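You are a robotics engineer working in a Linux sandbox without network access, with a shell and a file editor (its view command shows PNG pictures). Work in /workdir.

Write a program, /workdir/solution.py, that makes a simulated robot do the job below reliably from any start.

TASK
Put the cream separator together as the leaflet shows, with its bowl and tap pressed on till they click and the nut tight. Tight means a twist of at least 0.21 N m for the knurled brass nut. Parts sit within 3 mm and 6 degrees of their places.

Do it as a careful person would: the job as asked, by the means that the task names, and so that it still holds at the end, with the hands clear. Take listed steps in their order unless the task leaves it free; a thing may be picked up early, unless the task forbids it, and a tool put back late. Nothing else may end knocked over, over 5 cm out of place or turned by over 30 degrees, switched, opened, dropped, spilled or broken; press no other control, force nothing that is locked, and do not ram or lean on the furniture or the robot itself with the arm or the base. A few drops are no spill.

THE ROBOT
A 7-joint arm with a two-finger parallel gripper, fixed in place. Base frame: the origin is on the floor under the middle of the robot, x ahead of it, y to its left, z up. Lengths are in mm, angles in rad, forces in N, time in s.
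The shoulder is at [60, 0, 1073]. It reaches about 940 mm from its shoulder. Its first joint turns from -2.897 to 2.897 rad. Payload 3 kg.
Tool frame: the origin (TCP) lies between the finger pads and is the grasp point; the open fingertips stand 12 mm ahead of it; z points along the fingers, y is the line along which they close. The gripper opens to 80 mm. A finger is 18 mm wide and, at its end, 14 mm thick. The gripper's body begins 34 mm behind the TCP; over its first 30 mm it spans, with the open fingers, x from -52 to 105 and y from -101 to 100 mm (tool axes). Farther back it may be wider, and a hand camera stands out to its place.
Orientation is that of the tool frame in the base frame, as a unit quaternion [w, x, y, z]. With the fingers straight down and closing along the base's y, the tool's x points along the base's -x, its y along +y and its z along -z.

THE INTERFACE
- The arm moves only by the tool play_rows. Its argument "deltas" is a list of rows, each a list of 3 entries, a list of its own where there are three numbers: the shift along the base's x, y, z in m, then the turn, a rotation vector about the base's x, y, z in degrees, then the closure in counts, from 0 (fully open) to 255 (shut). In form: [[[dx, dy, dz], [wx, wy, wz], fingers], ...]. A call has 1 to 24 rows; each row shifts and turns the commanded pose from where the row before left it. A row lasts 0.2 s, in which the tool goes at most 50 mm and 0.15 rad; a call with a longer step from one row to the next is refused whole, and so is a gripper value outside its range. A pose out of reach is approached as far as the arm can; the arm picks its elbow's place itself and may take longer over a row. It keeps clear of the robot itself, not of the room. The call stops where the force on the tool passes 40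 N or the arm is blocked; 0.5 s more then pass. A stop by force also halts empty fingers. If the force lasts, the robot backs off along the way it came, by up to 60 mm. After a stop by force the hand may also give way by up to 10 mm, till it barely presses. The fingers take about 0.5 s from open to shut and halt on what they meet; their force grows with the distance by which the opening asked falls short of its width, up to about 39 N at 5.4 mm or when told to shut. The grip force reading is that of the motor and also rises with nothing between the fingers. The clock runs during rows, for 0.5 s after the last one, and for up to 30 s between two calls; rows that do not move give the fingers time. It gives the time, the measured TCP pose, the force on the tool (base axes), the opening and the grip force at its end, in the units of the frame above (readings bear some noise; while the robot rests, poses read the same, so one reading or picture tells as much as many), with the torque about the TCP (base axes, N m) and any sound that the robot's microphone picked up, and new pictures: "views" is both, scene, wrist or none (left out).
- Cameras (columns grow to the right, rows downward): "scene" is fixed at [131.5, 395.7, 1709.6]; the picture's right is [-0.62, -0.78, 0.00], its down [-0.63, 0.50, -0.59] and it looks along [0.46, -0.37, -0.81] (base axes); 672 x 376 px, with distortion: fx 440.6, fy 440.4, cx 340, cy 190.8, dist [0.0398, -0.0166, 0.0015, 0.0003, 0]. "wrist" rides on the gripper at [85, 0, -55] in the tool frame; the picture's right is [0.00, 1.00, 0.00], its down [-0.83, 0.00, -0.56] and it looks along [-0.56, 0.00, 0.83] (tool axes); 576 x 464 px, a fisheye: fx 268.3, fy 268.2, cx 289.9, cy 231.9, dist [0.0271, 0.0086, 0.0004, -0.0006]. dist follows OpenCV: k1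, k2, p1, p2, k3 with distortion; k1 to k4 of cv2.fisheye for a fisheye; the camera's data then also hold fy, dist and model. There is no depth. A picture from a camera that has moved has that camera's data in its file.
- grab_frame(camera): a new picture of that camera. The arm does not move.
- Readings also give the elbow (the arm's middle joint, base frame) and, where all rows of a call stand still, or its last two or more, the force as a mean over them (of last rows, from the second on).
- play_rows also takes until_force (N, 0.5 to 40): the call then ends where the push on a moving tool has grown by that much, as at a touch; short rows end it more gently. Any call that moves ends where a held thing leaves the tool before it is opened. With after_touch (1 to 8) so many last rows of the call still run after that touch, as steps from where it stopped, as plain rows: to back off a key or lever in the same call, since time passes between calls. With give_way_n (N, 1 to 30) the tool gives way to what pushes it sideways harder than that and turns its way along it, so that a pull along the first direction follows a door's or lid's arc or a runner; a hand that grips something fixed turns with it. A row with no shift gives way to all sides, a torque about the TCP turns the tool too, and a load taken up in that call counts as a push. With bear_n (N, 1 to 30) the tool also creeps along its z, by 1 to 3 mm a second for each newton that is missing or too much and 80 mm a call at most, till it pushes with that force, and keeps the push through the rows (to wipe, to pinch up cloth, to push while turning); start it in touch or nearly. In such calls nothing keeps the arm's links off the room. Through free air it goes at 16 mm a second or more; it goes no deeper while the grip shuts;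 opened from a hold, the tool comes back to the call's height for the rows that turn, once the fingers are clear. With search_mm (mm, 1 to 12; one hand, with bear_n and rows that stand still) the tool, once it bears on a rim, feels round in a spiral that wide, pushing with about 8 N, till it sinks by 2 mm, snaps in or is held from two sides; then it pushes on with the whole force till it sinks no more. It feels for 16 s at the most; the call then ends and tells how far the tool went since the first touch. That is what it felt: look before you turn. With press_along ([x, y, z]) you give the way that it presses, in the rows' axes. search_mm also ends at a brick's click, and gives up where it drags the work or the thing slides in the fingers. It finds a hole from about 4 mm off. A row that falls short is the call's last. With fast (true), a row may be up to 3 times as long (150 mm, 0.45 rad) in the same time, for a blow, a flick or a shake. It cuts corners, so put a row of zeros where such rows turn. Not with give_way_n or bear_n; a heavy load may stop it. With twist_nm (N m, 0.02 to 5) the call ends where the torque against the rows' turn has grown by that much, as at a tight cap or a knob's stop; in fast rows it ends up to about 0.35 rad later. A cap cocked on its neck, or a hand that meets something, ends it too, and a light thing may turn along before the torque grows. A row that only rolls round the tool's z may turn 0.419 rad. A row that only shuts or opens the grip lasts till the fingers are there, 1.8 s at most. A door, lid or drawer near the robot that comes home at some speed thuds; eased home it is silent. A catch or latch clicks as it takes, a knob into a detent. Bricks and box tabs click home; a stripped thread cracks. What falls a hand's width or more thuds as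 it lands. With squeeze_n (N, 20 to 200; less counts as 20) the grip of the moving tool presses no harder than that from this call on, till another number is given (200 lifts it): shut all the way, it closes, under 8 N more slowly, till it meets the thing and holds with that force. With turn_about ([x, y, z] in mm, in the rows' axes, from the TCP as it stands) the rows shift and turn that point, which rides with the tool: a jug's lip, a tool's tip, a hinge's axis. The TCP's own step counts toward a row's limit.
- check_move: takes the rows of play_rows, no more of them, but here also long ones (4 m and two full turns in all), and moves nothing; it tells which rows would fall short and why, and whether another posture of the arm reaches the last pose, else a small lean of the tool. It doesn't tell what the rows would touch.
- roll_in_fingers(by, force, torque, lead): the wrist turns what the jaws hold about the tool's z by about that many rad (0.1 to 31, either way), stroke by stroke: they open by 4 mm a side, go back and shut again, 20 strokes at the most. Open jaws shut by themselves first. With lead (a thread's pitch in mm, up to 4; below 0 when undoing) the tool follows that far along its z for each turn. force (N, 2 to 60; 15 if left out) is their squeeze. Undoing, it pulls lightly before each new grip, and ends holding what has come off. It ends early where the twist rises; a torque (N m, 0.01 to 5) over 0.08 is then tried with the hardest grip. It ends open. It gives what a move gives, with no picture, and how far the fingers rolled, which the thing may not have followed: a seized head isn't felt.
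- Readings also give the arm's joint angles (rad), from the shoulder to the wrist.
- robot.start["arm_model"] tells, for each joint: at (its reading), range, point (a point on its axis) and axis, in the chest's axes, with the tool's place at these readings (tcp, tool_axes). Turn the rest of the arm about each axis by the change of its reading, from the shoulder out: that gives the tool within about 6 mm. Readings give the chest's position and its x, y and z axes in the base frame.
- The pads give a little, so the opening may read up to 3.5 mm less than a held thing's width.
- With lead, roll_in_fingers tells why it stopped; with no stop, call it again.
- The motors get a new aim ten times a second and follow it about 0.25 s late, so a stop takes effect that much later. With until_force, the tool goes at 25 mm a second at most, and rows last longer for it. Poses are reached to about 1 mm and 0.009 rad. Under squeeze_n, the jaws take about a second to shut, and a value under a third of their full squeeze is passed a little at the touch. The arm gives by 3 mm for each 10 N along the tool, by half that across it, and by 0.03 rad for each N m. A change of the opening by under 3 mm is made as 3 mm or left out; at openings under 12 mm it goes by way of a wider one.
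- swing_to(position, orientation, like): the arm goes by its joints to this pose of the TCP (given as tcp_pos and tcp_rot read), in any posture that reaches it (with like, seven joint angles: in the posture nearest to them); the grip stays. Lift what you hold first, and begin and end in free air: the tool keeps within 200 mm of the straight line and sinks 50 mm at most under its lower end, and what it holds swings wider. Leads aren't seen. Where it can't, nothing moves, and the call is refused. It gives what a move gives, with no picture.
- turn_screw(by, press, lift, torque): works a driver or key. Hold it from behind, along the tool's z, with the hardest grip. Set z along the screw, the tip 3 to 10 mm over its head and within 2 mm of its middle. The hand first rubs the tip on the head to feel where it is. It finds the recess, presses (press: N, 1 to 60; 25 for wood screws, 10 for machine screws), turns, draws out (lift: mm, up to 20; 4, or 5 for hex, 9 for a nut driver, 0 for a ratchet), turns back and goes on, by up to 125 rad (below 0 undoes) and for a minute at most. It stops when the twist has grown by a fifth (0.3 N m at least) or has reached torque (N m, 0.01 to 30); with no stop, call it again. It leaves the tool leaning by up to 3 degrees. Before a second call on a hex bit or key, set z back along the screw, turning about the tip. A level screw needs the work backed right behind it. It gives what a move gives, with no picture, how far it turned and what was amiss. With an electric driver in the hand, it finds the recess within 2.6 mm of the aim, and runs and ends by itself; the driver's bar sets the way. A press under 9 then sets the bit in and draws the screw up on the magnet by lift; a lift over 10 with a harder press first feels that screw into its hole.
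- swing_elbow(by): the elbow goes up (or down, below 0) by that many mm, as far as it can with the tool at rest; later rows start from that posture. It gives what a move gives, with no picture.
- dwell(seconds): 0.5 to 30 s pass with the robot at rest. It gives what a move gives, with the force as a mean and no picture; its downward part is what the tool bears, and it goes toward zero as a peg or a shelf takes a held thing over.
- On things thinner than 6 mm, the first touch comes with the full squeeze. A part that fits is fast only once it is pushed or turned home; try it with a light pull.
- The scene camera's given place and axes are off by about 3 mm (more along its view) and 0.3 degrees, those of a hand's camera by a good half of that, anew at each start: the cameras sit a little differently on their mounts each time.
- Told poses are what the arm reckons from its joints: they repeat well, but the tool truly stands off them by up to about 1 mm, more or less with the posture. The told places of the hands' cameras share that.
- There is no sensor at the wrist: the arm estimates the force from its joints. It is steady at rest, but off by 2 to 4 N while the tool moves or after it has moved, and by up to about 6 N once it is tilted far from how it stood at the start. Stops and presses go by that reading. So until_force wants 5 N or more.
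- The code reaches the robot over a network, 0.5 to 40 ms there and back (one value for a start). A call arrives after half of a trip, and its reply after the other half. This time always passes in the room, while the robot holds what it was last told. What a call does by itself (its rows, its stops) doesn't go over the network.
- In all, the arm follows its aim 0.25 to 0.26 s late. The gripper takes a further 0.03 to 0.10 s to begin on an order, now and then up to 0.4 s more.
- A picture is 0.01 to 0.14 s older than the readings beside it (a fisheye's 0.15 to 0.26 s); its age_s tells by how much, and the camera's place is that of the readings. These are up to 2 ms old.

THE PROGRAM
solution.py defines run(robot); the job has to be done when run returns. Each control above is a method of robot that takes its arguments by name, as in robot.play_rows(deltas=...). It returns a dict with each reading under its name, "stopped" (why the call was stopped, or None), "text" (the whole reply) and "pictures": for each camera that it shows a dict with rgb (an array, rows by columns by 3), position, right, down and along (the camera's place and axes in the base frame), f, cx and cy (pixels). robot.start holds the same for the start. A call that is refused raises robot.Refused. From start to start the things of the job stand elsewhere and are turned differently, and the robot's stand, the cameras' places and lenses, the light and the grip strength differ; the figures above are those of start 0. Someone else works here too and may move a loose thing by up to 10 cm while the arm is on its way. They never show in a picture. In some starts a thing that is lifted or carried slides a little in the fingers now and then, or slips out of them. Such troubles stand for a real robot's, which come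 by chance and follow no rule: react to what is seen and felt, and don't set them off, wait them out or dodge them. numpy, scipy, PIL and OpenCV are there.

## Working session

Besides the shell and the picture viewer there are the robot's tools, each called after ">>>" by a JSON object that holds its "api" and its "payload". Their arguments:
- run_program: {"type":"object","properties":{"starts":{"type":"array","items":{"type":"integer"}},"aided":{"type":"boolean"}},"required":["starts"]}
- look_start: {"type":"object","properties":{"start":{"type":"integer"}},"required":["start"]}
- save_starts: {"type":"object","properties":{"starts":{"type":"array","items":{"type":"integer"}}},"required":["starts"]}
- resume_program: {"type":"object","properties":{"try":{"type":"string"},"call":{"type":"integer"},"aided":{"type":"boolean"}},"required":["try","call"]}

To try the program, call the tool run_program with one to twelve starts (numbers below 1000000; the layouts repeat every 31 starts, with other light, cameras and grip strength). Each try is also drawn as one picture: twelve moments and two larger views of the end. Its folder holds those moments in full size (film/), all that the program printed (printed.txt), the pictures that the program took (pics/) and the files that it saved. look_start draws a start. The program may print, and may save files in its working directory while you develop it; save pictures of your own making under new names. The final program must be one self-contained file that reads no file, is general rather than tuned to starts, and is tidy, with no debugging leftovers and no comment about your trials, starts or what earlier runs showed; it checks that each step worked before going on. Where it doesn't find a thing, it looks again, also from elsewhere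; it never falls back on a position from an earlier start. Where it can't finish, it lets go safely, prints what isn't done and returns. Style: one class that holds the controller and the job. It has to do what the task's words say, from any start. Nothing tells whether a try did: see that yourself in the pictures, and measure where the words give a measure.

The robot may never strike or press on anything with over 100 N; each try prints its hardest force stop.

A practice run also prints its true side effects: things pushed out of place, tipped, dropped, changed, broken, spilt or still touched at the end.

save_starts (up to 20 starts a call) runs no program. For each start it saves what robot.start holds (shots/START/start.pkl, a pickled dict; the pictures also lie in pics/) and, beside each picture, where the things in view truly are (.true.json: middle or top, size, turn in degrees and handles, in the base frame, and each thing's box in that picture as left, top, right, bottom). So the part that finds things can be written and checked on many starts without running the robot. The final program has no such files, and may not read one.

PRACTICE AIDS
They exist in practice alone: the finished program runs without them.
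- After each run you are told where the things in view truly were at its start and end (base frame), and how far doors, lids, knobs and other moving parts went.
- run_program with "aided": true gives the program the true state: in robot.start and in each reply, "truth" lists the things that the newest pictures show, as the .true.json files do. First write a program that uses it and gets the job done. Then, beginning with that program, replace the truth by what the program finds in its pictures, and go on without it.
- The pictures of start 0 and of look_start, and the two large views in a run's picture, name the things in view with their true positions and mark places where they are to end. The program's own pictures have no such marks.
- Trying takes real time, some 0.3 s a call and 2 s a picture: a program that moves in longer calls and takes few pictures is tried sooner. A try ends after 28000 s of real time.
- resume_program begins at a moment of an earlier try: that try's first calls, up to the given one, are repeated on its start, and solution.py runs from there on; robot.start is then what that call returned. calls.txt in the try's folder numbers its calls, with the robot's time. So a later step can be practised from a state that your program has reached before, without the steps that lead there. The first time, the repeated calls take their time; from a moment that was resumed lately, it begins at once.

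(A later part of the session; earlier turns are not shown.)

View /workdir/tmp/a.png

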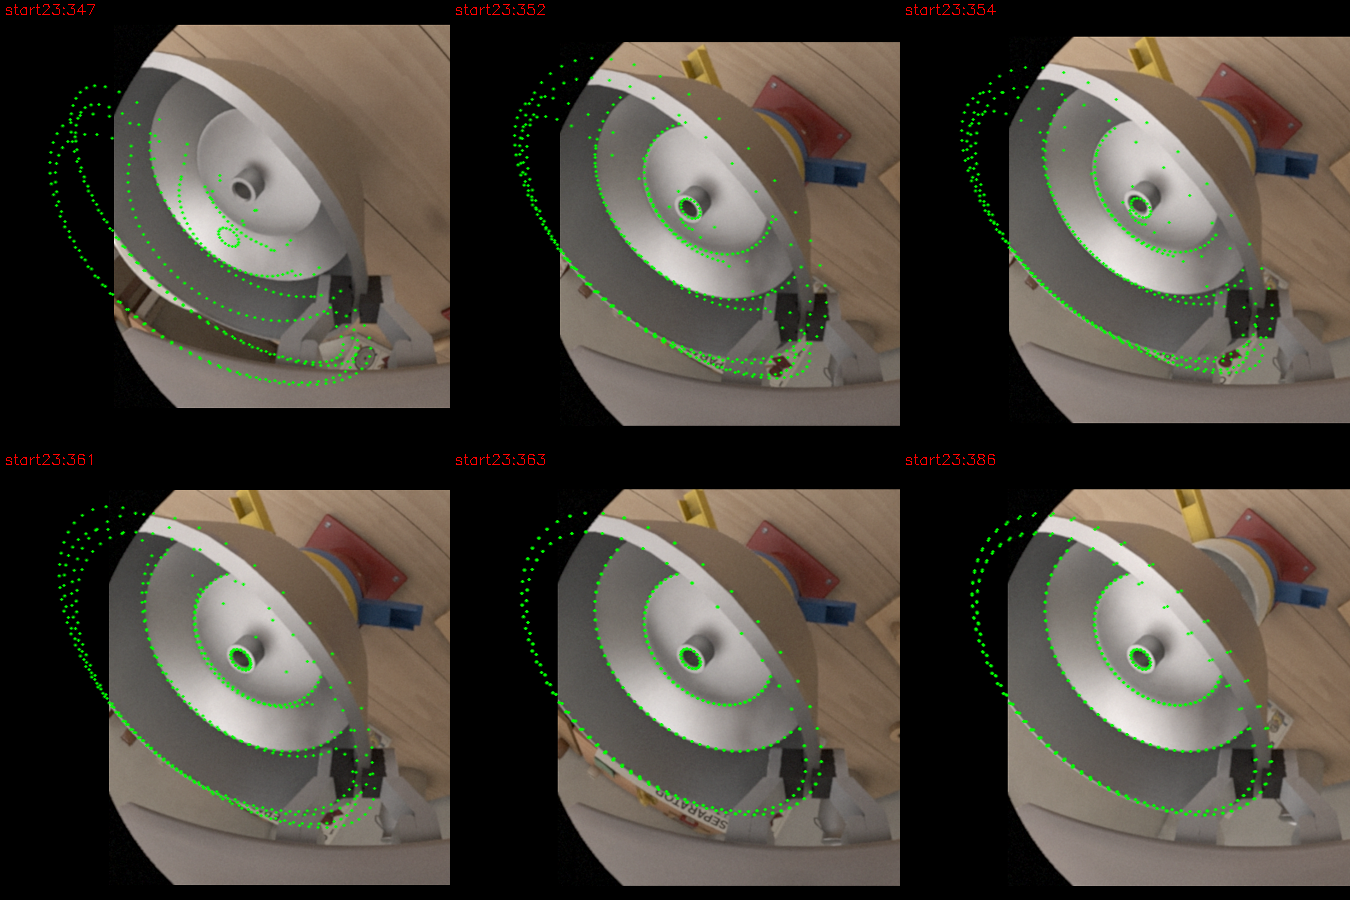

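```bash
cd /workdir && wc -l src/*.py && cat src/a_head.py src/b_shapes.py
```

```text
   71 src/a_head.py
  126 src/b_shapes.py
  305 src/c_vision.py
  228 src/d_arm.py
  531 src/e_job.py
   61 src/z_log.py
 1322 total
"""Puts the cream separator together.

The hand camera is calibrated on the stand, and all parts are found by matching their
known shapes to the pictures. Each part is then looked at from close by, picked up with
a grasp that keeps the whole arm clear, measured in the fingers, set down by touch and
checked in a picture. Lengths are in mm and forces in N; tool angles are in degrees.
"""
import re
from itertools import product
from types import SimpleNamespace

import cv2
import numpy as np
from scipy.spatial.transform import Rotation

TABLE = 740.0
UP = np.array([0.0, 0.0, 1.0])
STRETCHED = 0.6                      # the elbow's angle (rad) at which the reach ends
WRIST_REACH = (275, 706)             # handy distances of the wrist from the shoulder
SWIVELS = (0, -0.5, 0.5, -1.0, 1.0)  # angles (rad) of the third joint that are tried
BLOCKED = 1000                       # from this cost on a pose isn't clear


# ---------------------------------------------------------------- geometry

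def unit(v):
    return v / (np.linalg.norm(v, axis=-1, keepdims=True) + 1e-12)


def heading(degrees):
    a = np.radians(degrees)
    return np.stack([np.cos(a), np.sin(a), 0 * a], -1)


def wrap(degrees):
    return (degrees + 180) % 360 - 180


def frame(position, yaw=0.0):
    """The 4 x 4 pose of something that stands upright."""
    pose = np.eye(4)
    pose[:3, :3] = Rotation.from_euler("z", yaw, degrees=True).as_matrix()
    pose[:3, 3] = position
    return pose


def placed(pose, points):
    return points @ pose[:3, :3].T + pose[:3, 3]


def raised(pose, height):
    return frame(height * UP) @ pose


def turned(pose, step):
    """The pose turned about its own z in steps of so many degrees."""
    return np.array([pose @ frame(0 * UP, yaw) for yaw in range(0, 360, step)])


def yaw_of(pose):
    return np.degrees(np.arctan2(pose[1, 0], pose[0, 0]))


def tilt_of(pose):
    return np.degrees(np.arccos(np.clip(pose[2, 2], -1, 1)))


def circle(r, z, count):
    return r * heading(np.arange(count) * 360 / count) + z * UP


# ---------------------------------------------------------------- shapes

# Hues as log(R/G) and log(G/B), less those of the table's wood, and how far they may be off.
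HUES = {
    "wood": (0.0, 0.0, 0.09), "plain": (-0.14, -0.15, 0.1), "red": (0.75, 0.0, 0.35),
    "blue": (-0.62, -0.6, 0.35), "yellow": (0.02, 0.75, 0.35), "orange": (0.38, 0.4, 0.22),
    "brass": (0.07, 0.4, 0.25), "black": (-0.08, -0.1, 0.2),
}


def shape(hue, body, rings, patches, sides=(), lines=(), spots=(), channel=(), stands_at=0.0, sunk=-1.0):
    """A solid of revolution about z, with (r, z) counted from the middle of its foot.

    body is its section, rings are the circles that show as edges, patches the circles
    that show its hue and sides the stretches of the section that give an outline.
    lines and spots are the straight edges and coloured points of what isn't round,
    and channel the coloured points of a spout's channel, which runs along x.
    A part waits stands_at above the table, hidden in a holder up to sunk.
    """
    section = np.zeros((640, 320), np.uint8)
    if body:
        cv2.fillPoly(section, [np.round(2 * np.array(body)).astype(np.int32)], 1)
    return SimpleNamespace(
        hue=hue, body=body, section=section, rings=rings, sides=sides, lines=np.array(lines, float),
        spots=np.vstack([circle(r, z, 6) for r, z in patches] + list(spots)),
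        channel=np.array(channel, float).reshape(-1, 3), stands_at=stands_at, sunk=sunk,
        reach=max((r + 8 for r, *_ in [*body, *channel]), default=0),
        radius=max((r for r, _ in body), default=0), height=max((z for _, z in body), default=0))


def outline(*corners):
    return [(corners[i - 1], corners[i]) for i in range(len(corners))]


def spout_shape(hue, hole, length):
    return shape(
        hue, [(hole, 22), (56, 8), (56, 0), (60, 6), (60, 26), (57, 26), (57, 11), (hole, 24.5)],
        [(60, 25.7), (57, 25.6), (hole + 0.5, 24.3)], [(48, 15), (hole + 6, 22)],
        lines=[[(66, y, 20), (length - 4, y, 20)] for y in (-10.5, 10.5)],
        channel=[(x, y, 17) for x in (80, 90, 100, 110) for y in (-7, 0, 7)])


SHAPES = {
    "leaflet": shape(
        "plain", [], [], [], lines=outline((0, -207, 2), (0, 207, 2), (138, 207, 270), (138, -207, 270)),
        spots=[(138 * t, y, 270 * t) for t in (0.03, 0.3, 0.6, 0.97) for y in np.linspace(-200, 200, 7)]),
    "can": shape(
        "plain", [(0, 0), (62, 0), (62, 150), (40, 185), (45, 215), (0, 215)], [(62, 0), (45, 215)],
        [(45, 170), (20, 215)], sides=[[(62, 10), (62, 140)], [(60, 153), (42, 182)]]),
    "stand": shape(
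        "red", [(0, 0), (44, 0), (32, 60), (50, 96), (60, 127), (57, 127), (49.5, 99.5), (0, 99.5)],
        [(60, 127), (57.1, 127.2), (49.3, 99.2)], [(58.5, 127), (35, 99.5), (38, 70), (55, 6)],
        lines=outline((65, 75, 4), (-65, 75, 4), (-65, -75, 4), (65, -75, 4))
        + [[(100, y, 23), (165, y, 23)] for y in (-11, 11)]),
    "base": shape(
        "plain", [(0, 0), (37, 0), (37, 6), (30, 7), (11, 24.5), (7.5, 25), (7.5, 72.5), (6.3, 74), (0, 74)],
        [(37, 0), (37, 5.8), (31, 6.75), (28.75, 6.75), (11, 24.5), (7.6, 24.3), (7.5, 72.5), (6.3, 74)],
        [(35, 6), (26, 11), (16, 20), (3, 74)], sides=[[(7.5, 28), (7.5, 70)]]),
    "white disc": shape(
        "plain", [(0, 0), (29, 0), (29, 2), (11.5, 21), (0, 21)],
        [(29, 0), (29, 2.3), (11.5, 21), (8.3, 21)], [(26, 5), (20, 12), (14, 18)],
        sides=[[(27, 4.2), (13, 19.4)]], stands_at=29),
    "red disc": shape(
        "red", [(0, 0), (29, 0), (29, 2), (11.5, 20), (11.5, 30), (0, 30)],
        [(29, 0), (29, 2.3), (11.5, 20), (11.5, 30), (8.3, 30)], [(26, 5), (20, 12), (14, 18)],
        sides=[[(27, 4.2), (13, 19.4)]], stands_at=29),
    "hood": shape(
        "plain", [(0, 0), (35, 0), (35, 26.6), (15.5, 46), (15.5, 58), (0, 58)],
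        [(35, 0), (35, 26.6), (15.5, 46), (15.5, 58), (8, 58)], [(30, 31), (21, 40), (12, 58)],
        sides=[[(35, 2), (35, 25)], [(15.5, 48), (15.5, 56)]]),
    "nut": shape(
        "brass", [(0, 0), (14, 0), (14, 12), (0, 12)],
        [(14, 0), (14, 12), (7.8, 12)], [(11, 12)], sides=[[(14, 2), (14, 10)]]),
    "blue spout": spout_shape("blue", 29, 117),
    "yellow spout": spout_shape("yellow", 18, 130),
    "chamber": shape(
        "plain", [(0, 0), (56, 0), (60, 6), (60, 46), (57, 46), (57, 22), (29, 22), (29, 32.4), (26, 32.4), (26, 22), (0, 22)],
        [(60, 46), (57, 46), (29, 32.4), (26, 32.4)], [(58.5, 46), (43, 22), (15, 22)]),
    "float": shape(
        "orange", [(0, 0), (24, 0), (24, 7.2), (6, 9.5), (6, 21), (0, 22)],
        [(24.3, 3), (23.75, 7.25), (6, 9.5), (6, 19.75)], [(20, 8), (11, 9)]),
    "tank": shape(
        "plain", [(0, 0), (58, 0), (60, 8), (92, 37), (98, 91), (94, 91), (88.4, 38), (58, 9.8), (10.5, 9.8), (10.5, 25.7), (0, 25.7)],
        [(100, 91), (94, 91), (88.4, 37.7), (58.2, 9.8), (8.4, 25.7)], [(96, 91), (73, 25), (35, 11)]),
    "tap": shape(
        "black", [(0, 0), (6.8, 0), (6.8, 21), (3.5, 22), (3.5, 89), (11, 90), (11, 105), (8, 108), (0, 108)],
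        [(6.8, 1), (10.8, 90), (10.8, 104.7), (8, 107.7)], [(4, 108), (8, 96), (0, 70), (0, 45)],
        sides=[[(6.8, 3), (6.8, 20)], [(3.5, 26), (3.5, 84)], [(10.8, 91), (10.8, 103)]], sunk=22),
}


def step(kind, seat, entry, tip, opening, width, slant, rests=None, on=None, turn=None, fasten=None,
         wall=0.0, roll=0.0, knob=False, squeeze=200):
    """One step of the leaflet; heights are those of the part's foot above the table.

    The part is lined up at entry with the one that it goes on (else with the stand), is
    lowered till it rests and ends at seat, turned by turn from the crank if that matters.
    The fingertips take it tip above its foot, pitched by up to slant: across its middle, where
    it is width wide, or by its wall at that radius, rolled to the wall's slope.
    """
    form = SHAPES[kind]
    return SimpleNamespace(
        kind=kind, form=form, seat=seat, entry=entry, rests=rests or seat, on=on, turn=turn, fasten=fasten,
        tip=tip, opening=opening, width=width, wall=wall, roll=roll, knob=knob, slant=slant, squeeze=squeeze,
        rise=form.height - tip + 35, pose=None, holder=[], failed=[], seated=False)


def leaflet_steps():
    disc = dict(entry=186, rests=144, tip=-6, opening=74, width=57.5, slant=24, squeeze=20)
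    return [
        step("base", seat=104, entry=126, rests=105, tip=48, opening=32, width=15.5, slant=48, fasten="press_home"),
        *(step("white disc", seat=110.2 + 3.9 * i, **disc) for i in range(5)),
        step("red disc", seat=129.8, **disc),
        step("hood", seat=109, entry=186, tip=47.5, opening=46, width=29, slant=48),
        step("nut", seat=166.4, entry=186, rests=175.3, tip=1.5, opening=42, width=26, slant=48, fasten="tighten"),
        step("blue spout", seat=122, entry=140, tip=20, opening=9, width=2, slant=12, turn=125, wall=59),
        step("yellow spout", seat=142, entry=168, tip=18, opening=9, width=2, slant=12, turn=-125, wall=59),
        step("chamber", seat=162, entry=188, tip=23.4, opening=66, width=57.5, slant=24),
        step("float", seat=184, entry=204, tip=11, opening=22, width=11, slant=48, on="chamber", knob=True),
        step("tank", seat=202, entry=220, tip=60.5, opening=30, width=3, slant=24, wall=93.5, roll=6),
        step("tap", seat=211.8, entry=236, rests=213, tip=86, opening=38, width=21, slant=60, on="tank", fasten="press_home"),
    ]


# Places to survey the table from: degrees round from the stand, mm short of it, and the hand's turn.
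LOOKOUTS = [(32, 120, 0), (-30, 100, 0), (0, 150, 0), (0, 0, 180), (25, 0, 150), (-25, 0, -100), (50, 100, 30)]
```

```bash
cd /workdir && cat src/e_job.py
```

```text
# ---------------------------------------------------------------- the job

class Assembler:
    """Moves the arm, keeps track of the things on the table and follows the leaflet.

    A step that fails raises LookupError if a new look at the table may help, else RuntimeError.
    """

    def __init__(self, robot):
        self.robot, self.reading = robot, robot.start
        self.arm = make_arm(robot.start)
        self.aim, self.opening, self.clicked = self.tool(), 80, False
        self.camera = placed(np.linalg.inv(self.aim), np.array(robot.start["pictures"]["wrist"]["position"]))
        self.mount, self.wood, self.stand = np.zeros(6), None, None
        self.parts, self.views, self.doubted = leaflet_steps(), [], []
        self.fixtures, self.crank, self.wall = [], [], []
        self.held, self.hold, self.for_good, self.brought = None, None, False, False

    # ------------------------------------------------------------ moving

    def tool(self):
        pose = frame(self.reading["tcp_pos"])
        pose[:3, :3] = Rotation.from_quat(np.roll(self.reading["tcp_rot"], -1)).as_matrix()
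        return pose

    def joints(self):
        return np.array(self.reading["joint angles"])

    def note(self, reply):
        """Takes in a reply and tells whether the call went all the way."""
        self.reading = reply
        self.clicked |= any(line.startswith("heard") and ("snap" in line or "click" in line)
                            for line in reply["text"].splitlines())
        if reply["stopped"] or "out of reach" in reply["text"]:
            self.aim = self.tool()
            return False
        return True

    def move(self, pose, step=45.0, **options):
        """Goes straight to a tool pose and tells whether it got there."""
        shift = (pose - self.aim)[:3, 3]
        turn = Rotation.from_matrix(pose[:3, :3] @ self.aim[:3, :3].T).as_rotvec(degrees=True)
        count = int(np.ceil(max(np.linalg.norm(shift) / step, np.linalg.norm(turn) / 8, 1)))
        row = [(shift / count / 1000).tolist(), (turn / count).tolist(), round(255 * (1 - self.opening / 80))]
        self.aim = pose
        return all(self.note(self.robot.play_rows(deltas=[row] * min(24, count - done), **options))
                   for done in range(0, count, 24))

    def grip(self, opening, **options):
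        self.opening = opening
        self.move(self.aim, **options)

    def touch(self, pose, step=4.0):
        """Goes to a tool pose unless it meets something, and tells how far above the pose it ends."""
        for _ in range(3):
            before = self.tool()[2, 3]
            self.move(pose, step, until_force=7)
            height = self.tool()[2, 3]
            if height - pose[2, 3] < 5 or before - height < 4 or "was blocked" in self.reading["text"]:
                break
        return height - pose[2, 3]

    def swing(self, joints, pose=None):
        """Goes by the joints to a posture, in stages that keep near the straight line."""
        path = forward(self.arm, np.linspace(self.joints(), joints, 13))[0]
        places = path[:, :3, 3]
        if (np.linalg.norm(places - np.linspace(places[0], places[-1], 13), axis=1).max() > 150
                or places[:, 2].min() < places[[0, -1], 2].min() - 35):
            return self.swing((self.joints() + joints) / 2) and self.swing(joints, pose)
        pose = path[-1] if pose is None else pose
        quaternion = np.roll(Rotation.from_matrix(pose[:3, :3]).as_quat(), 1)
        try:
            reply = self.robot.swing_to(position=pose[:3, 3].tolist(), orientation=quaternion.tolist(), like=joints.tolist())
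        except self.robot.Refused:
            return all(self.move(stage) for stage in (*path[2:-1:2], pose))
        self.aim = pose
        return self.note(reply)

    def travel(self, pose, like=None):
        """Goes to a tool pose over whatever is in the way, on the straight way to the posture like."""
        blocks, tips = self.obstacles(self.held), finger_balls(self.opening)
        if self.held:
            tips = np.vstack([tips, part_balls(self.held.form, self.hold)])
        if like is None:
            like = best_postures(self.arm, pose[None], blocks)[0][0]
        end = glide(self.arm, like[None], pose[None])[0][-1, 0]
        first, last = route(self.arm, self.joints(), end, blocks, tips)
        rises, sinks = np.abs(first - self.joints()).max() > 0.02, np.abs(last - end).max() > 0.02
        if not ((not rises or self.move(forward(self.arm, first[None])[0][0]))
                and (self.swing(last) and self.move(pose) if sinks else self.swing(end, pose))):
            raise LookupError("the arm was stopped on its way")

    def obstacles(self, *ignored, done=()):
        """All blocks but those of the ignored parts; the parts in done count as put on."""
        blocks = self.fixtures + self.crank + self.wall
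        for part in self.parts:
            blocks += part.holder
            pose = self.goal_of(part) if any(part is other for other in done) else part.pose
            if pose is not None and not any(part is other for other in ignored):
                blocks += part_blocks(part.form, pose)
        return blocks

    def top(self):
        """The height that the separator has reached."""
        return max([TABLE + 127] + [part.pose[2, 3] + part.form.height for part in self.parts if part.seated])

    def goal_of(self, part):
        """Where a part belongs: centred on the one that it goes onto, else on the stand."""
        parent = next((other.pose for other in self.parts if other.seated and other.kind == part.on), self.stand)
        return frame((*parent[:2, 3], TABLE + part.seat), yaw_of(self.stand) + (part.turn or 0))

    # ------------------------------------------------------------ looking

    def look(self, wide=False):
        self.move(self.aim, views="wrist")
        view = make_view(self.reading["pictures"]["wrist"])
        view.position, view.wood, view.wide = placed(self.tool(), self.camera), self.wood, wide
        remount(view, self.mount)
        mask_hand(view, self.tool(), self.reading["gripper_width"])
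        return view

    def look_from(self, turn, inward, yaw, height=None):
        """A view from a place given by its bearing and distance relative to the stand's."""
        shoulder = self.arm.points[0] * (1, 1, 0)
        x, y, _ = self.stand[:3, 3] - shoulder
        bearing = np.degrees(np.arctan2(y, x)) + turn
        place = shoulder + max(np.hypot(x, y) - inward, 380) * heading(bearing) + (height or max(1080, self.top() + 100)) * UP
        self.travel(tool_pose(place, bearing + yaw))
        return self.look(wide=True)

    def spot_stand(self):
        """Finds the stand in the scene camera's picture, with the arm swung aside if need be."""
        picture = self.robot.start["pictures"]["scene"]
        for turn in (-0.9, 1.8, 0):
            scene = make_view(picture)
            match, place = red_column(scene)
            if match > 0.4:
                self.stand, scene.wood = frame(place), wood_colour(scene, place)
                return scene
            self.swing(self.joints() + (turn, 0, 0, 0, 0, 0, 0))
            picture = self.robot.grab_frame(camera="scene")["pictures"]["scene"]
        raise RuntimeError("the separator's stand isn't to be seen")

    def survey(self):
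        """Measures the stand and the camera's seat, then finds the obstacles and the parts."""
        scene = self.spot_stand()
        if not any(self.calibrate() for _ in range(3)):
            raise RuntimeError("the separator's stand doesn't look as it should")
        cans = search([scene], SHAPES["can"], [self.stand @ frame((ahead, side * left, 0))
                                               for ahead in (270, 360) for left in (370, 460, 550) for side in (-1, 1)], 1)
        lean = np.eye(4)
        lean[:3, :3] = Rotation.from_euler("y", np.arctan2(138, 270)).as_matrix()
        self.fixtures, self.crank = stand_blocks(self.stand)
        self.fixtures += [post(pose, 75, 220) for match, pose in cans if match > 0.3]
        self.fixtures.append(block(find_leaflet(self.views[:3], self.stand) @ lean, (0, -212, 0), (150, 212, 308)))
        self.find_parts(self.views)
        self.find_wall()

    def calibrate(self):
        """Fits the stand and the camera's seat to views from all round, and tells whether they match."""
        form, self.mount = SHAPES["stand"], np.zeros(6)
        cup = SimpleNamespace(**{**vars(form), "lines": []})
        wide = [self.look_from(*place) for place in LOOKOUTS[:3]]
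        self.wood = np.median([wood_colour(view, self.stand[:3, 3]) for view in wide], 0)
        for view in wide:
            view.wood = self.wood
        tiles = [self.stand @ frame((x, y, 0)) for x in (-90, 0, 90) for y in (-90, 0, 90)]
        for _, self.stand in search(wide, cup, tiles, 1):
            close = [self.look_from(0, 0, yaw, 950) for yaw in (-90, 0, 90, 180)]
            views, self.views = wide + close, wide + close[-1:]
            _, pose, _ = fit(close, cup, self.stand, (5, 5, 0, 0, 0, 0))
            _, pose, self.mount = fit(views, cup, pose, (3, 3, 0, 0, 0, 0), mount_spread=(2.5,) * 3 + (0.2,) * 3)
            x, y, _ = pose[:3, 3] - self.arm.points[0]
            pose = max((frame(pose[:3, 3], np.degrees(np.arctan2(y, x)) + turn) for turn in range(-88, 89, 2)),
                       key=lambda pose: rating(views, form, pose, spacing=6)[0])
            match, self.stand, change = fit(views, form, pose, (1, 1, 0, 0, 0, 1.5), mount_spread=(1,) * 3 + (0.15,) * 3)
            self.mount = self.mount + change
            return match > 0.4

    def find_wall(self):
        """Blocks the room beyond the table's left end, where a wall may be."""
        lefts = [placed(np.linalg.inv(self.stand), part.pose[:3, 3])[1] for part in self.parts if part.pose is not None]
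        strips = placed(self.stand, np.stack(np.meshgrid(range(-200, 201, 20), range(0, 900, 10), [0]), -1)[:, :, 0])
        end = 10 * np.flatnonzero(wood_at(self.views, strips).mean(1) > 0.5).max(initial=0)
        end = np.clip(end, max(lefts, default=0) + 55, max(lefts, default=0) + 160)
        self.wall = [block(self.stand, (-300, end, 0), (500, end + 100, 900))]

    def find_parts(self, views=()):
        """Finds all loose parts, and looks from further places while one is missing."""
        self.views = list(views) or [self.look_from(*place) for place in LOOKOUTS[:3]]
        for place in LOOKOUTS[3:]:
            if self.match_parts():
                return
            self.views.append(self.look_from(*place))
        self.match_parts()

    def match_parts(self):
        """Gives each loose part the best matching place that is left, and tells whether all got one."""
        loose, found = [part for part in self.parts if not part.seated], []
        for kind in dict.fromkeys(part.kind for part in loose):
            form, group = SHAPES[kind], [part for part in loose if part.kind == kind]
            options = [refit(self.views, form, part.pose) for part in group if part.pose is not None]
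            if self.doubts(kind, options) or sum(match > 0.45 for match, _ in options) < len(group):
                options += look_for(self.views, form, self.stand, len(group) + 3)
            found += [(match - 0.15 * self.doubts(kind, [(match, pose)]), kind, pose) for match, pose in options
                      if distances(pose[:3, 3] + 5 * UP, self.fixtures) > 0]
        taken = [(self.stand, 55)]
        for part in loose:
            part.pose, part.holder = None, []
        for match, kind, pose in sorted(found, key=lambda entry: -entry[0]):
            part = next((part for part in loose if part.kind == kind and part.pose is None), None)
            if part and match > 0.3 and all(np.linalg.norm((pose - other)[:2, 3]) > radius + part.form.radius - 20
                                            for other, radius in taken):
                part.pose = pose
                taken.append((pose, part.form.radius + 10))
                foot = raised(pose, -part.form.stands_at)
                if part.form.stands_at:
                    part.holder = [post(foot, 50, 14), post(foot, 9, 57)]
                if part.form.sunk > 0:
                    part.holder = [post(foot, 26, part.form.sunk)]
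        return all(part.pose is not None for part in loose)

    def doubts(self, kind, options):
        """How often a close look has failed to show this kind of part at these places."""
        return sum(kind == other and np.linalg.norm(pose[:3, 3] - place) < 10
                   for _, pose in options for other, place in self.doubted)

    def feel_held(self, seen=True):
        """Makes sure that the held part is still between the fingers."""
        part = self.held
        if abs(self.reading["gripper_width"] - part.width) > 6 or not seen:
            self.held = None
            raise LookupError(f"the {part.kind} slipped out of the fingers")

    def measure_held(self):
        """Fits the held part to a new picture, unless it is gone."""
        part, view, tool = self.held, self.look(), self.tool()
        basis = frame(tool[:3, 3], np.degrees(np.arctan2(-tool[0, 1], tool[1, 1])))
        spreads = ((2, 1.5, 2.5, 2, 2, 3), (4, 2, 5, 4, 6, 6)) if part.wall else ((0.7, 0.7, 3, 0.5, 0.7, 0), (3, 1, 5, 1, 5, 0))
        likely, other = (fit([view], part.form, tool @ self.hold, spread, basis) for spread in spreads)
        match, pose, _ = other if other[0] > likely[0] + 0.06 else likely
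        self.feel_held(match > 0.3 or not part.wall)
        if match > 0.3:
            self.hold = np.linalg.inv(tool) @ pose

    def sits(self, part, goal, slack=0.0):
        """Measures a part on the separator, and tells whether it is in its place or up to slack above it."""
        for rise, play in ((0, 0.8), (25, 2), (0, 5)):
            if rise:
                self.move(raised(self.aim, rise))
            view, spread = self.look(), np.array([1, 1, 1, 1, 1, part.turn is not None]) * play + (0, 0, slack / 2, 0, 0, 0)
            match, pose, _ = fit([view], part.form, raised(goal, slack / 2), spread)
            part.pose, off = pose if match > 0.45 else None, np.linalg.inv(goal) @ pose
            if match > 0.45 and np.linalg.norm(off[:3, 3] - np.clip(off[2, 3], 0, slack) * UP) < 3 and tilt_of(off) < 4:
                if part.turn is None:
                    return True
                twist, like = channel_turn([view], part.form, pose)
                if abs(yaw_of(off)) < 4 and abs(twist) < 10 and like > 0.1:
                    return True
        return False

    # ------------------------------------------------------------ handling

    def choose_grasp(self, part, for_good=True, done=()):
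        """The best tool pose for taking a part, its joint angles and its cost.

        A grasp for good also has to suit the part's place on the separator.
        """
        blocks, tips = self.obstacles(part, done=done), finger_balls(part.opening)
        sides = (-1, 1) if part.wall else (-1, 0, 1) if part.knob else (0,)
        ways = np.array([*product(range(0, 360, 15), range(-part.slant, part.slant + 1, 12), sides,
                                  (-16, 0, 16) if part.knob else (0,))], float)
        for spread in (5, 2.5, 1.2, 0):
            poses, costs = grasps(part, ways)
            joints, pose_costs = best_postures(self.arm, poses, blocks, part.rise)
            costs += pose_costs + gap_costs(4 * ball_gaps(poses, tips, blocks) - 6) + 2 * np.abs(joints[:, 6] - self.joints()[6])
            costs += 60 * sum((np.abs(poses - failed) < (0.35, 0.35, 0.15, 20)).all((1, 2)) for failed in part.failed)
            if for_good:
                costs += self.goal_costs(part, np.linalg.inv(part.pose) @ poses)
            best = costs.argsort()[:10]
            if costs[best[0]] < 50:
                break
            ways = np.vstack([ways[best] + (spread * a, spread * b, 0, 0) for a in (-1, 0, 1) for b in (-1, 0, 1)])
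        return poses[best[0]], joints[best[0]], costs[best[0]]

    def goal_costs(self, part, hands):
        """What it costs to put a part on with the tool at these poses in the part's frame."""
        ends = self.goal_of(part) @ hands
        if part.turn is not None:
            hidden = hands[:, 0, 0] < -0.35
            return best_postures(self.arm, ends, self.fixtures, 80)[1] + 200 * hidden
        if part.kind == "nut":
            return BLOCKED * (hands[:, 2, 2] > -0.9999)
        below = [post(self.goal_of(other), other.form.radius, other.form.height) for other in self.parts
                 if other.kind == part.on] + [post(self.stand, 60, 127)]
        return gap_costs(ball_gaps(ends, hand_balls(), below))

    def pick(self, part, for_good=True):
        """Goes over a part, finds it from close by and takes it."""
        self.grip(part.opening)
        for _ in range(3):
            grasp, joints, cost = self.choose_grasp(part, for_good)
            if cost > BLOCKED:
                raise LookupError(f"there is no room to take the {part.kind}")
            self.travel(raised(grasp, part.rise), joints)
            before = part.pose
            match, pose = refit([self.look()], part.form, before, 5)
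            if match < 0.4:
                self.doubted.append((part.kind, before[:3, 3]))
                raise LookupError(f"the {part.kind} isn't where it was")
            part.pose, grasp = pose, pose @ np.linalg.inv(before) @ grasp
            if np.linalg.norm((grasp - self.aim)[:2, 3]) < (8 if cost < 50 else 2):
                break
        self.for_good = for_good
        self.take(part, grasp)
        self.lift(part)

    def take(self, part, grasp):
        """Grips a part from just above."""
        if np.linalg.norm((grasp - self.aim)[:2, 3]) > 1:
            self.move(raised(grasp, part.rise))
        arrived = self.touch(grasp, 5) < 3
        if arrived:
            self.grip(0, squeeze_n=part.squeeze)
        if not arrived or abs(self.reading["gripper_width"] - part.width) > 5:
            part.failed.append(grasp)
            self.release(part)
            raise LookupError(f"the fingers didn't get hold of the {part.kind}")
        self.held, self.hold = part, np.linalg.inv(self.tool()) @ part.pose
        if not part.wall:
            self.hold = squared(self.hold)

    def lift(self, part):
        """Lifts the held part, from under whatever overhangs it first, and measures it in the fingers."""
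        if part.pose[2, 3] < TABLE + 5 and part.form.sunk < 0:
            column = placed(part.pose, np.vstack([circle(part.form.radius, z, 24) for z in range(8, 180, 15)]))
            slides = np.vstack([circle(far, 0, 12) for far in range(0, 120, 5)])
            slide = slides[np.argmax(distances(column + slides[:, None], self.obstacles(part)).min(1) > 3)]
            if slide.any():
                self.move(frame(slide + 2 * UP) @ self.aim, 8)
        self.move(raised(self.aim, part.rise), 20)
        self.measure_held()

    def carry(self, goals, height):
        """Brings the held part to that height over the goal that suits the arm best, and returns that goal."""
        part = self.held
        narrow = [other for other in self.parts if other.seated and other.form.radius < 40]
        joints, costs = best_postures(self.arm, goals @ np.linalg.inv(self.hold), self.obstacles(part, *narrow), height)
        best = np.argmin(costs + 6 * np.abs(joints[:, 6] - (-2 if part.kind == "nut" else -0.4)))
        self.travel(raised(goals[best], height) @ np.linalg.inv(self.hold), joints[best])
        return goals[best]

    def line_up(self, pose):
        """Brings the held part to a pose, as measured in pictures."""
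        for _ in range(3):
            self.measure_held()
            wanted = pose @ np.linalg.inv(self.hold)
            off = np.linalg.norm((self.tool() @ self.hold - pose)[:3, 3])
            self.move(wanted @ np.linalg.inv(self.tool()) @ self.aim)
            if off < 2.5:
                break

    def lower(self, part, goal):
        """Lowers the held part onto its place; if it stands on a rim, it feels round for the way in."""
        entry = raised(goal, part.entry - part.seat)
        for attempt in range(3):
            self.touch(entry @ np.linalg.inv(self.hold), 8)
            self.line_up(entry)
            self.clicked = False
            bottom = raised(self.aim, part.rests - part.entry - 3)
            left = self.touch(bottom)
            if left > 6 and attempt:
                self.move(self.aim, bear_n=8, search_mm=5, press_along=[0, 0, -1])
                self.aim = self.tool()
                left = self.touch(raised(self.aim, (bottom - self.aim)[2, 3]))
            if left < 6:
                return
        self.move(raised(self.aim, part.rise), 20)
        self.for_good = part.form.sunk > 0
        raise LookupError(f"the {part.kind} doesn't go on")

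    def release(self, part):
        self.held = None
        self.grip(part.opening)
        self.move(raised(self.aim, part.rise), 20)

    def press_home(self):
        """Presses the held part down until it clicks, and tells whether it did."""
        for _ in range(16):
            if self.clicked or self.reading["contact_force"][2] > 36 or not self.move(raised(self.aim, -2.5), 1.25):
                break
        self.move(raised(self.aim, (self.tool() - self.aim)[2, 3]))
        return self.clicked

    def tighten(self):
        """Runs the held nut down, and tells whether the twist got high enough.

        The twist only shows as it rises, so a nut that gives no such rise is eased and turned home again.
        """
        part = self.held
        place = self.tool()[:3, 3] * (1, 1, 0) + (TABLE + part.seat + part.tip + 14.5) * UP
        self.opening = part.opening
        for turn in (10, 10, 10, 10, 10, -3, 10):
            self.note(self.robot.roll_in_fingers(by=turn, force=20, torque=0.35, lead=1.5 * np.sign(turn).item()))
            self.aim, text = self.tool(), self.reading["text"]
            slip = re.search(r"at about ([\d.]+) N m", text)
            if turn > 0 and ("rose to the torque" in text or (slip and float(slip[1]) > 0.26)):
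                return True
            self.grip(part.opening)
            self.move(frame(place - self.aim[:3, 3]) @ self.aim)
        return False

    def finish(self, part, goal):
        """Fastens the held part where it rests, if its step asks for that, lets it go and checks it."""
        self.feel_held()
        fast = part.fasten is None or getattr(self, part.fasten)()
        self.release(part)
        part.seated = self.sits(part, goal) and fast
        if not part.seated:
            raise LookupError(f"the {part.kind} doesn't sit as it should")

    def seat(self, part):
        """Puts the held part on the separator."""
        goal, self.brought = self.goal_of(part), True
        goals = turned(goal, 10 if part.turn is None else 360)
        goal = self.carry(goals, max(self.top() + 20, TABLE + part.entry) - goal[2, 3])
        self.lower(part, goal)
        self.finish(part, goal)

    def set_aside(self, part):
        """Puts the held part down on a free and handy spot of the table."""
        spots = placed(self.stand, np.array([(ahead, left, 0) for ahead in range(-200, 120, 20) for left in range(-460, 461, 20)]))
        reach, from_stand, from_hand = (np.linalg.norm((spots - place)[:, :2], axis=1)
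                                        for place in (self.arm.points[0], self.stand[:3, 3], self.aim[:3, 3]))
        bare = wood_at(self.views, spots[:, None] + circle(part.form.reach + 15, 0, 12)).mean(1)
        merit = (np.minimum(distances(spots + 10 * UP, self.obstacles(part)) - part.form.reach, 45) + 100 * bare
                 - np.maximum(np.abs(reach - 540) - 140, 0) - np.maximum(230 - from_stand, 0) - 0.02 * from_hand)
        best = distinct([(merit[i], frame(spots[i])) for i in np.flatnonzero(merit > merit.max() - 10)], 35)[:6]
        goal = self.carry(np.vstack([turned(spot, 20) for _, spot in best]), 40)
        self.measure_held()
        self.touch(raised(goal, -6) @ np.linalg.inv(self.hold))
        part.pose = goal
        self.release(part)

    def make_handy(self, part, done=()):
        """Moves a part to a better spot if it can't be taken for good where it is, once the parts in done are on."""
        later = self.choose_grasp(part, True, done)[2]
        if later > 60 and self.choose_grasp(part, False)[2] < min(later - 40, BLOCKED):
            self.pick(part, for_good=False)
            self.set_aside(part)

    def fetch(self, part):
        """Gets a part into the fingers, held as its step needs."""
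        if self.held and not self.for_good:
            self.set_aside(self.held)
        if self.held:
            return
        if part.pose is None:
            raise LookupError(f"the {part.kind} isn't to be seen")
        waiting = [other for other in self.parts if not other.seated]
        for i, other in enumerate(waiting):
            overhung = other.kind in ("chamber", "float") and part.kind in ("base", "blue spout")
            if other.pose is not None and other.form.sunk < 0 and (other is part or overhung):
                self.make_handy(other, waiting[:i])
        self.pick(part)

    def mend(self, part):
        """Tells whether a part that left the fingers lies on the separator, and goes on with it from there."""
        goal, place = self.goal_of(part), self.tool() @ self.hold
        if np.linalg.norm((place - goal)[:2, 3]) > 60:
            return False
        goal = frame(goal[:3, 3], yaw_of(place if part.turn is None else goal))
        self.move(raised(goal, part.rests - part.seat + part.rise) @ np.linalg.inv(self.hold), 20)
        in_place = self.sits(part, goal, part.rests - part.seat if part.fasten else 0)
        if in_place and not part.fasten:
            part.seated = True
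        elif in_place:
            self.take(part, frame((*goal[:2, 3], part.pose[2, 3]), yaw_of(goal)) @ np.linalg.inv(self.hold))
            self.finish(part, goal)
        elif part.pose is not None and part.pose[2, 3] > TABLE + part.rests - 4:
            self.take(part, part.pose @ np.linalg.inv(self.hold))
            self.lift(part)
        return part.seated or self.held is not None

    def take_stock(self, part):
        """Finds out after a mishap where things are."""
        self.move(raised(self.aim, 30))
        if self.held:
            return self.measure_held()
        self.grip(part.opening)
        if not (self.brought and self.mend(part)):
            self.brought = False
            self.find_parts()

    def install(self, part):
        """Does one step of the leaflet, and takes it up again after each mishap."""
        self.brought = False
        for attempt in range(8):
            try:
                if attempt:
                    self.take_stock(part)
                if not part.seated:
                    self.fetch(part)
                    self.seat(part)
                return
            except LookupError as trouble:
                print(f"Trying again, as {trouble}.")
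        raise RuntimeError(f"the {part.kind} couldn't be put on")

    def stand_clear(self):
        """Puts down what is still held and lifts the hand away."""
        try:
            if self.held:
                self.set_aside(self.held)
            self.move(raised(self.aim, 50))
        except (LookupError, self.robot.Refused) as trouble:
            print(f"The hand isn't clear, as {trouble}.")

    def run(self):
        try:
            self.survey()
            for part in self.parts:
                self.install(part)
            print("The separator is together.")
        except (RuntimeError, LookupError, self.robot.Refused) as trouble:
            print(f"Stopped, as {trouble}. Not put on:", ", ".join(part.kind for part in self.parts if not part.seated))
        self.stand_clear()


def run(robot):
    Assembler(robot).run()
```

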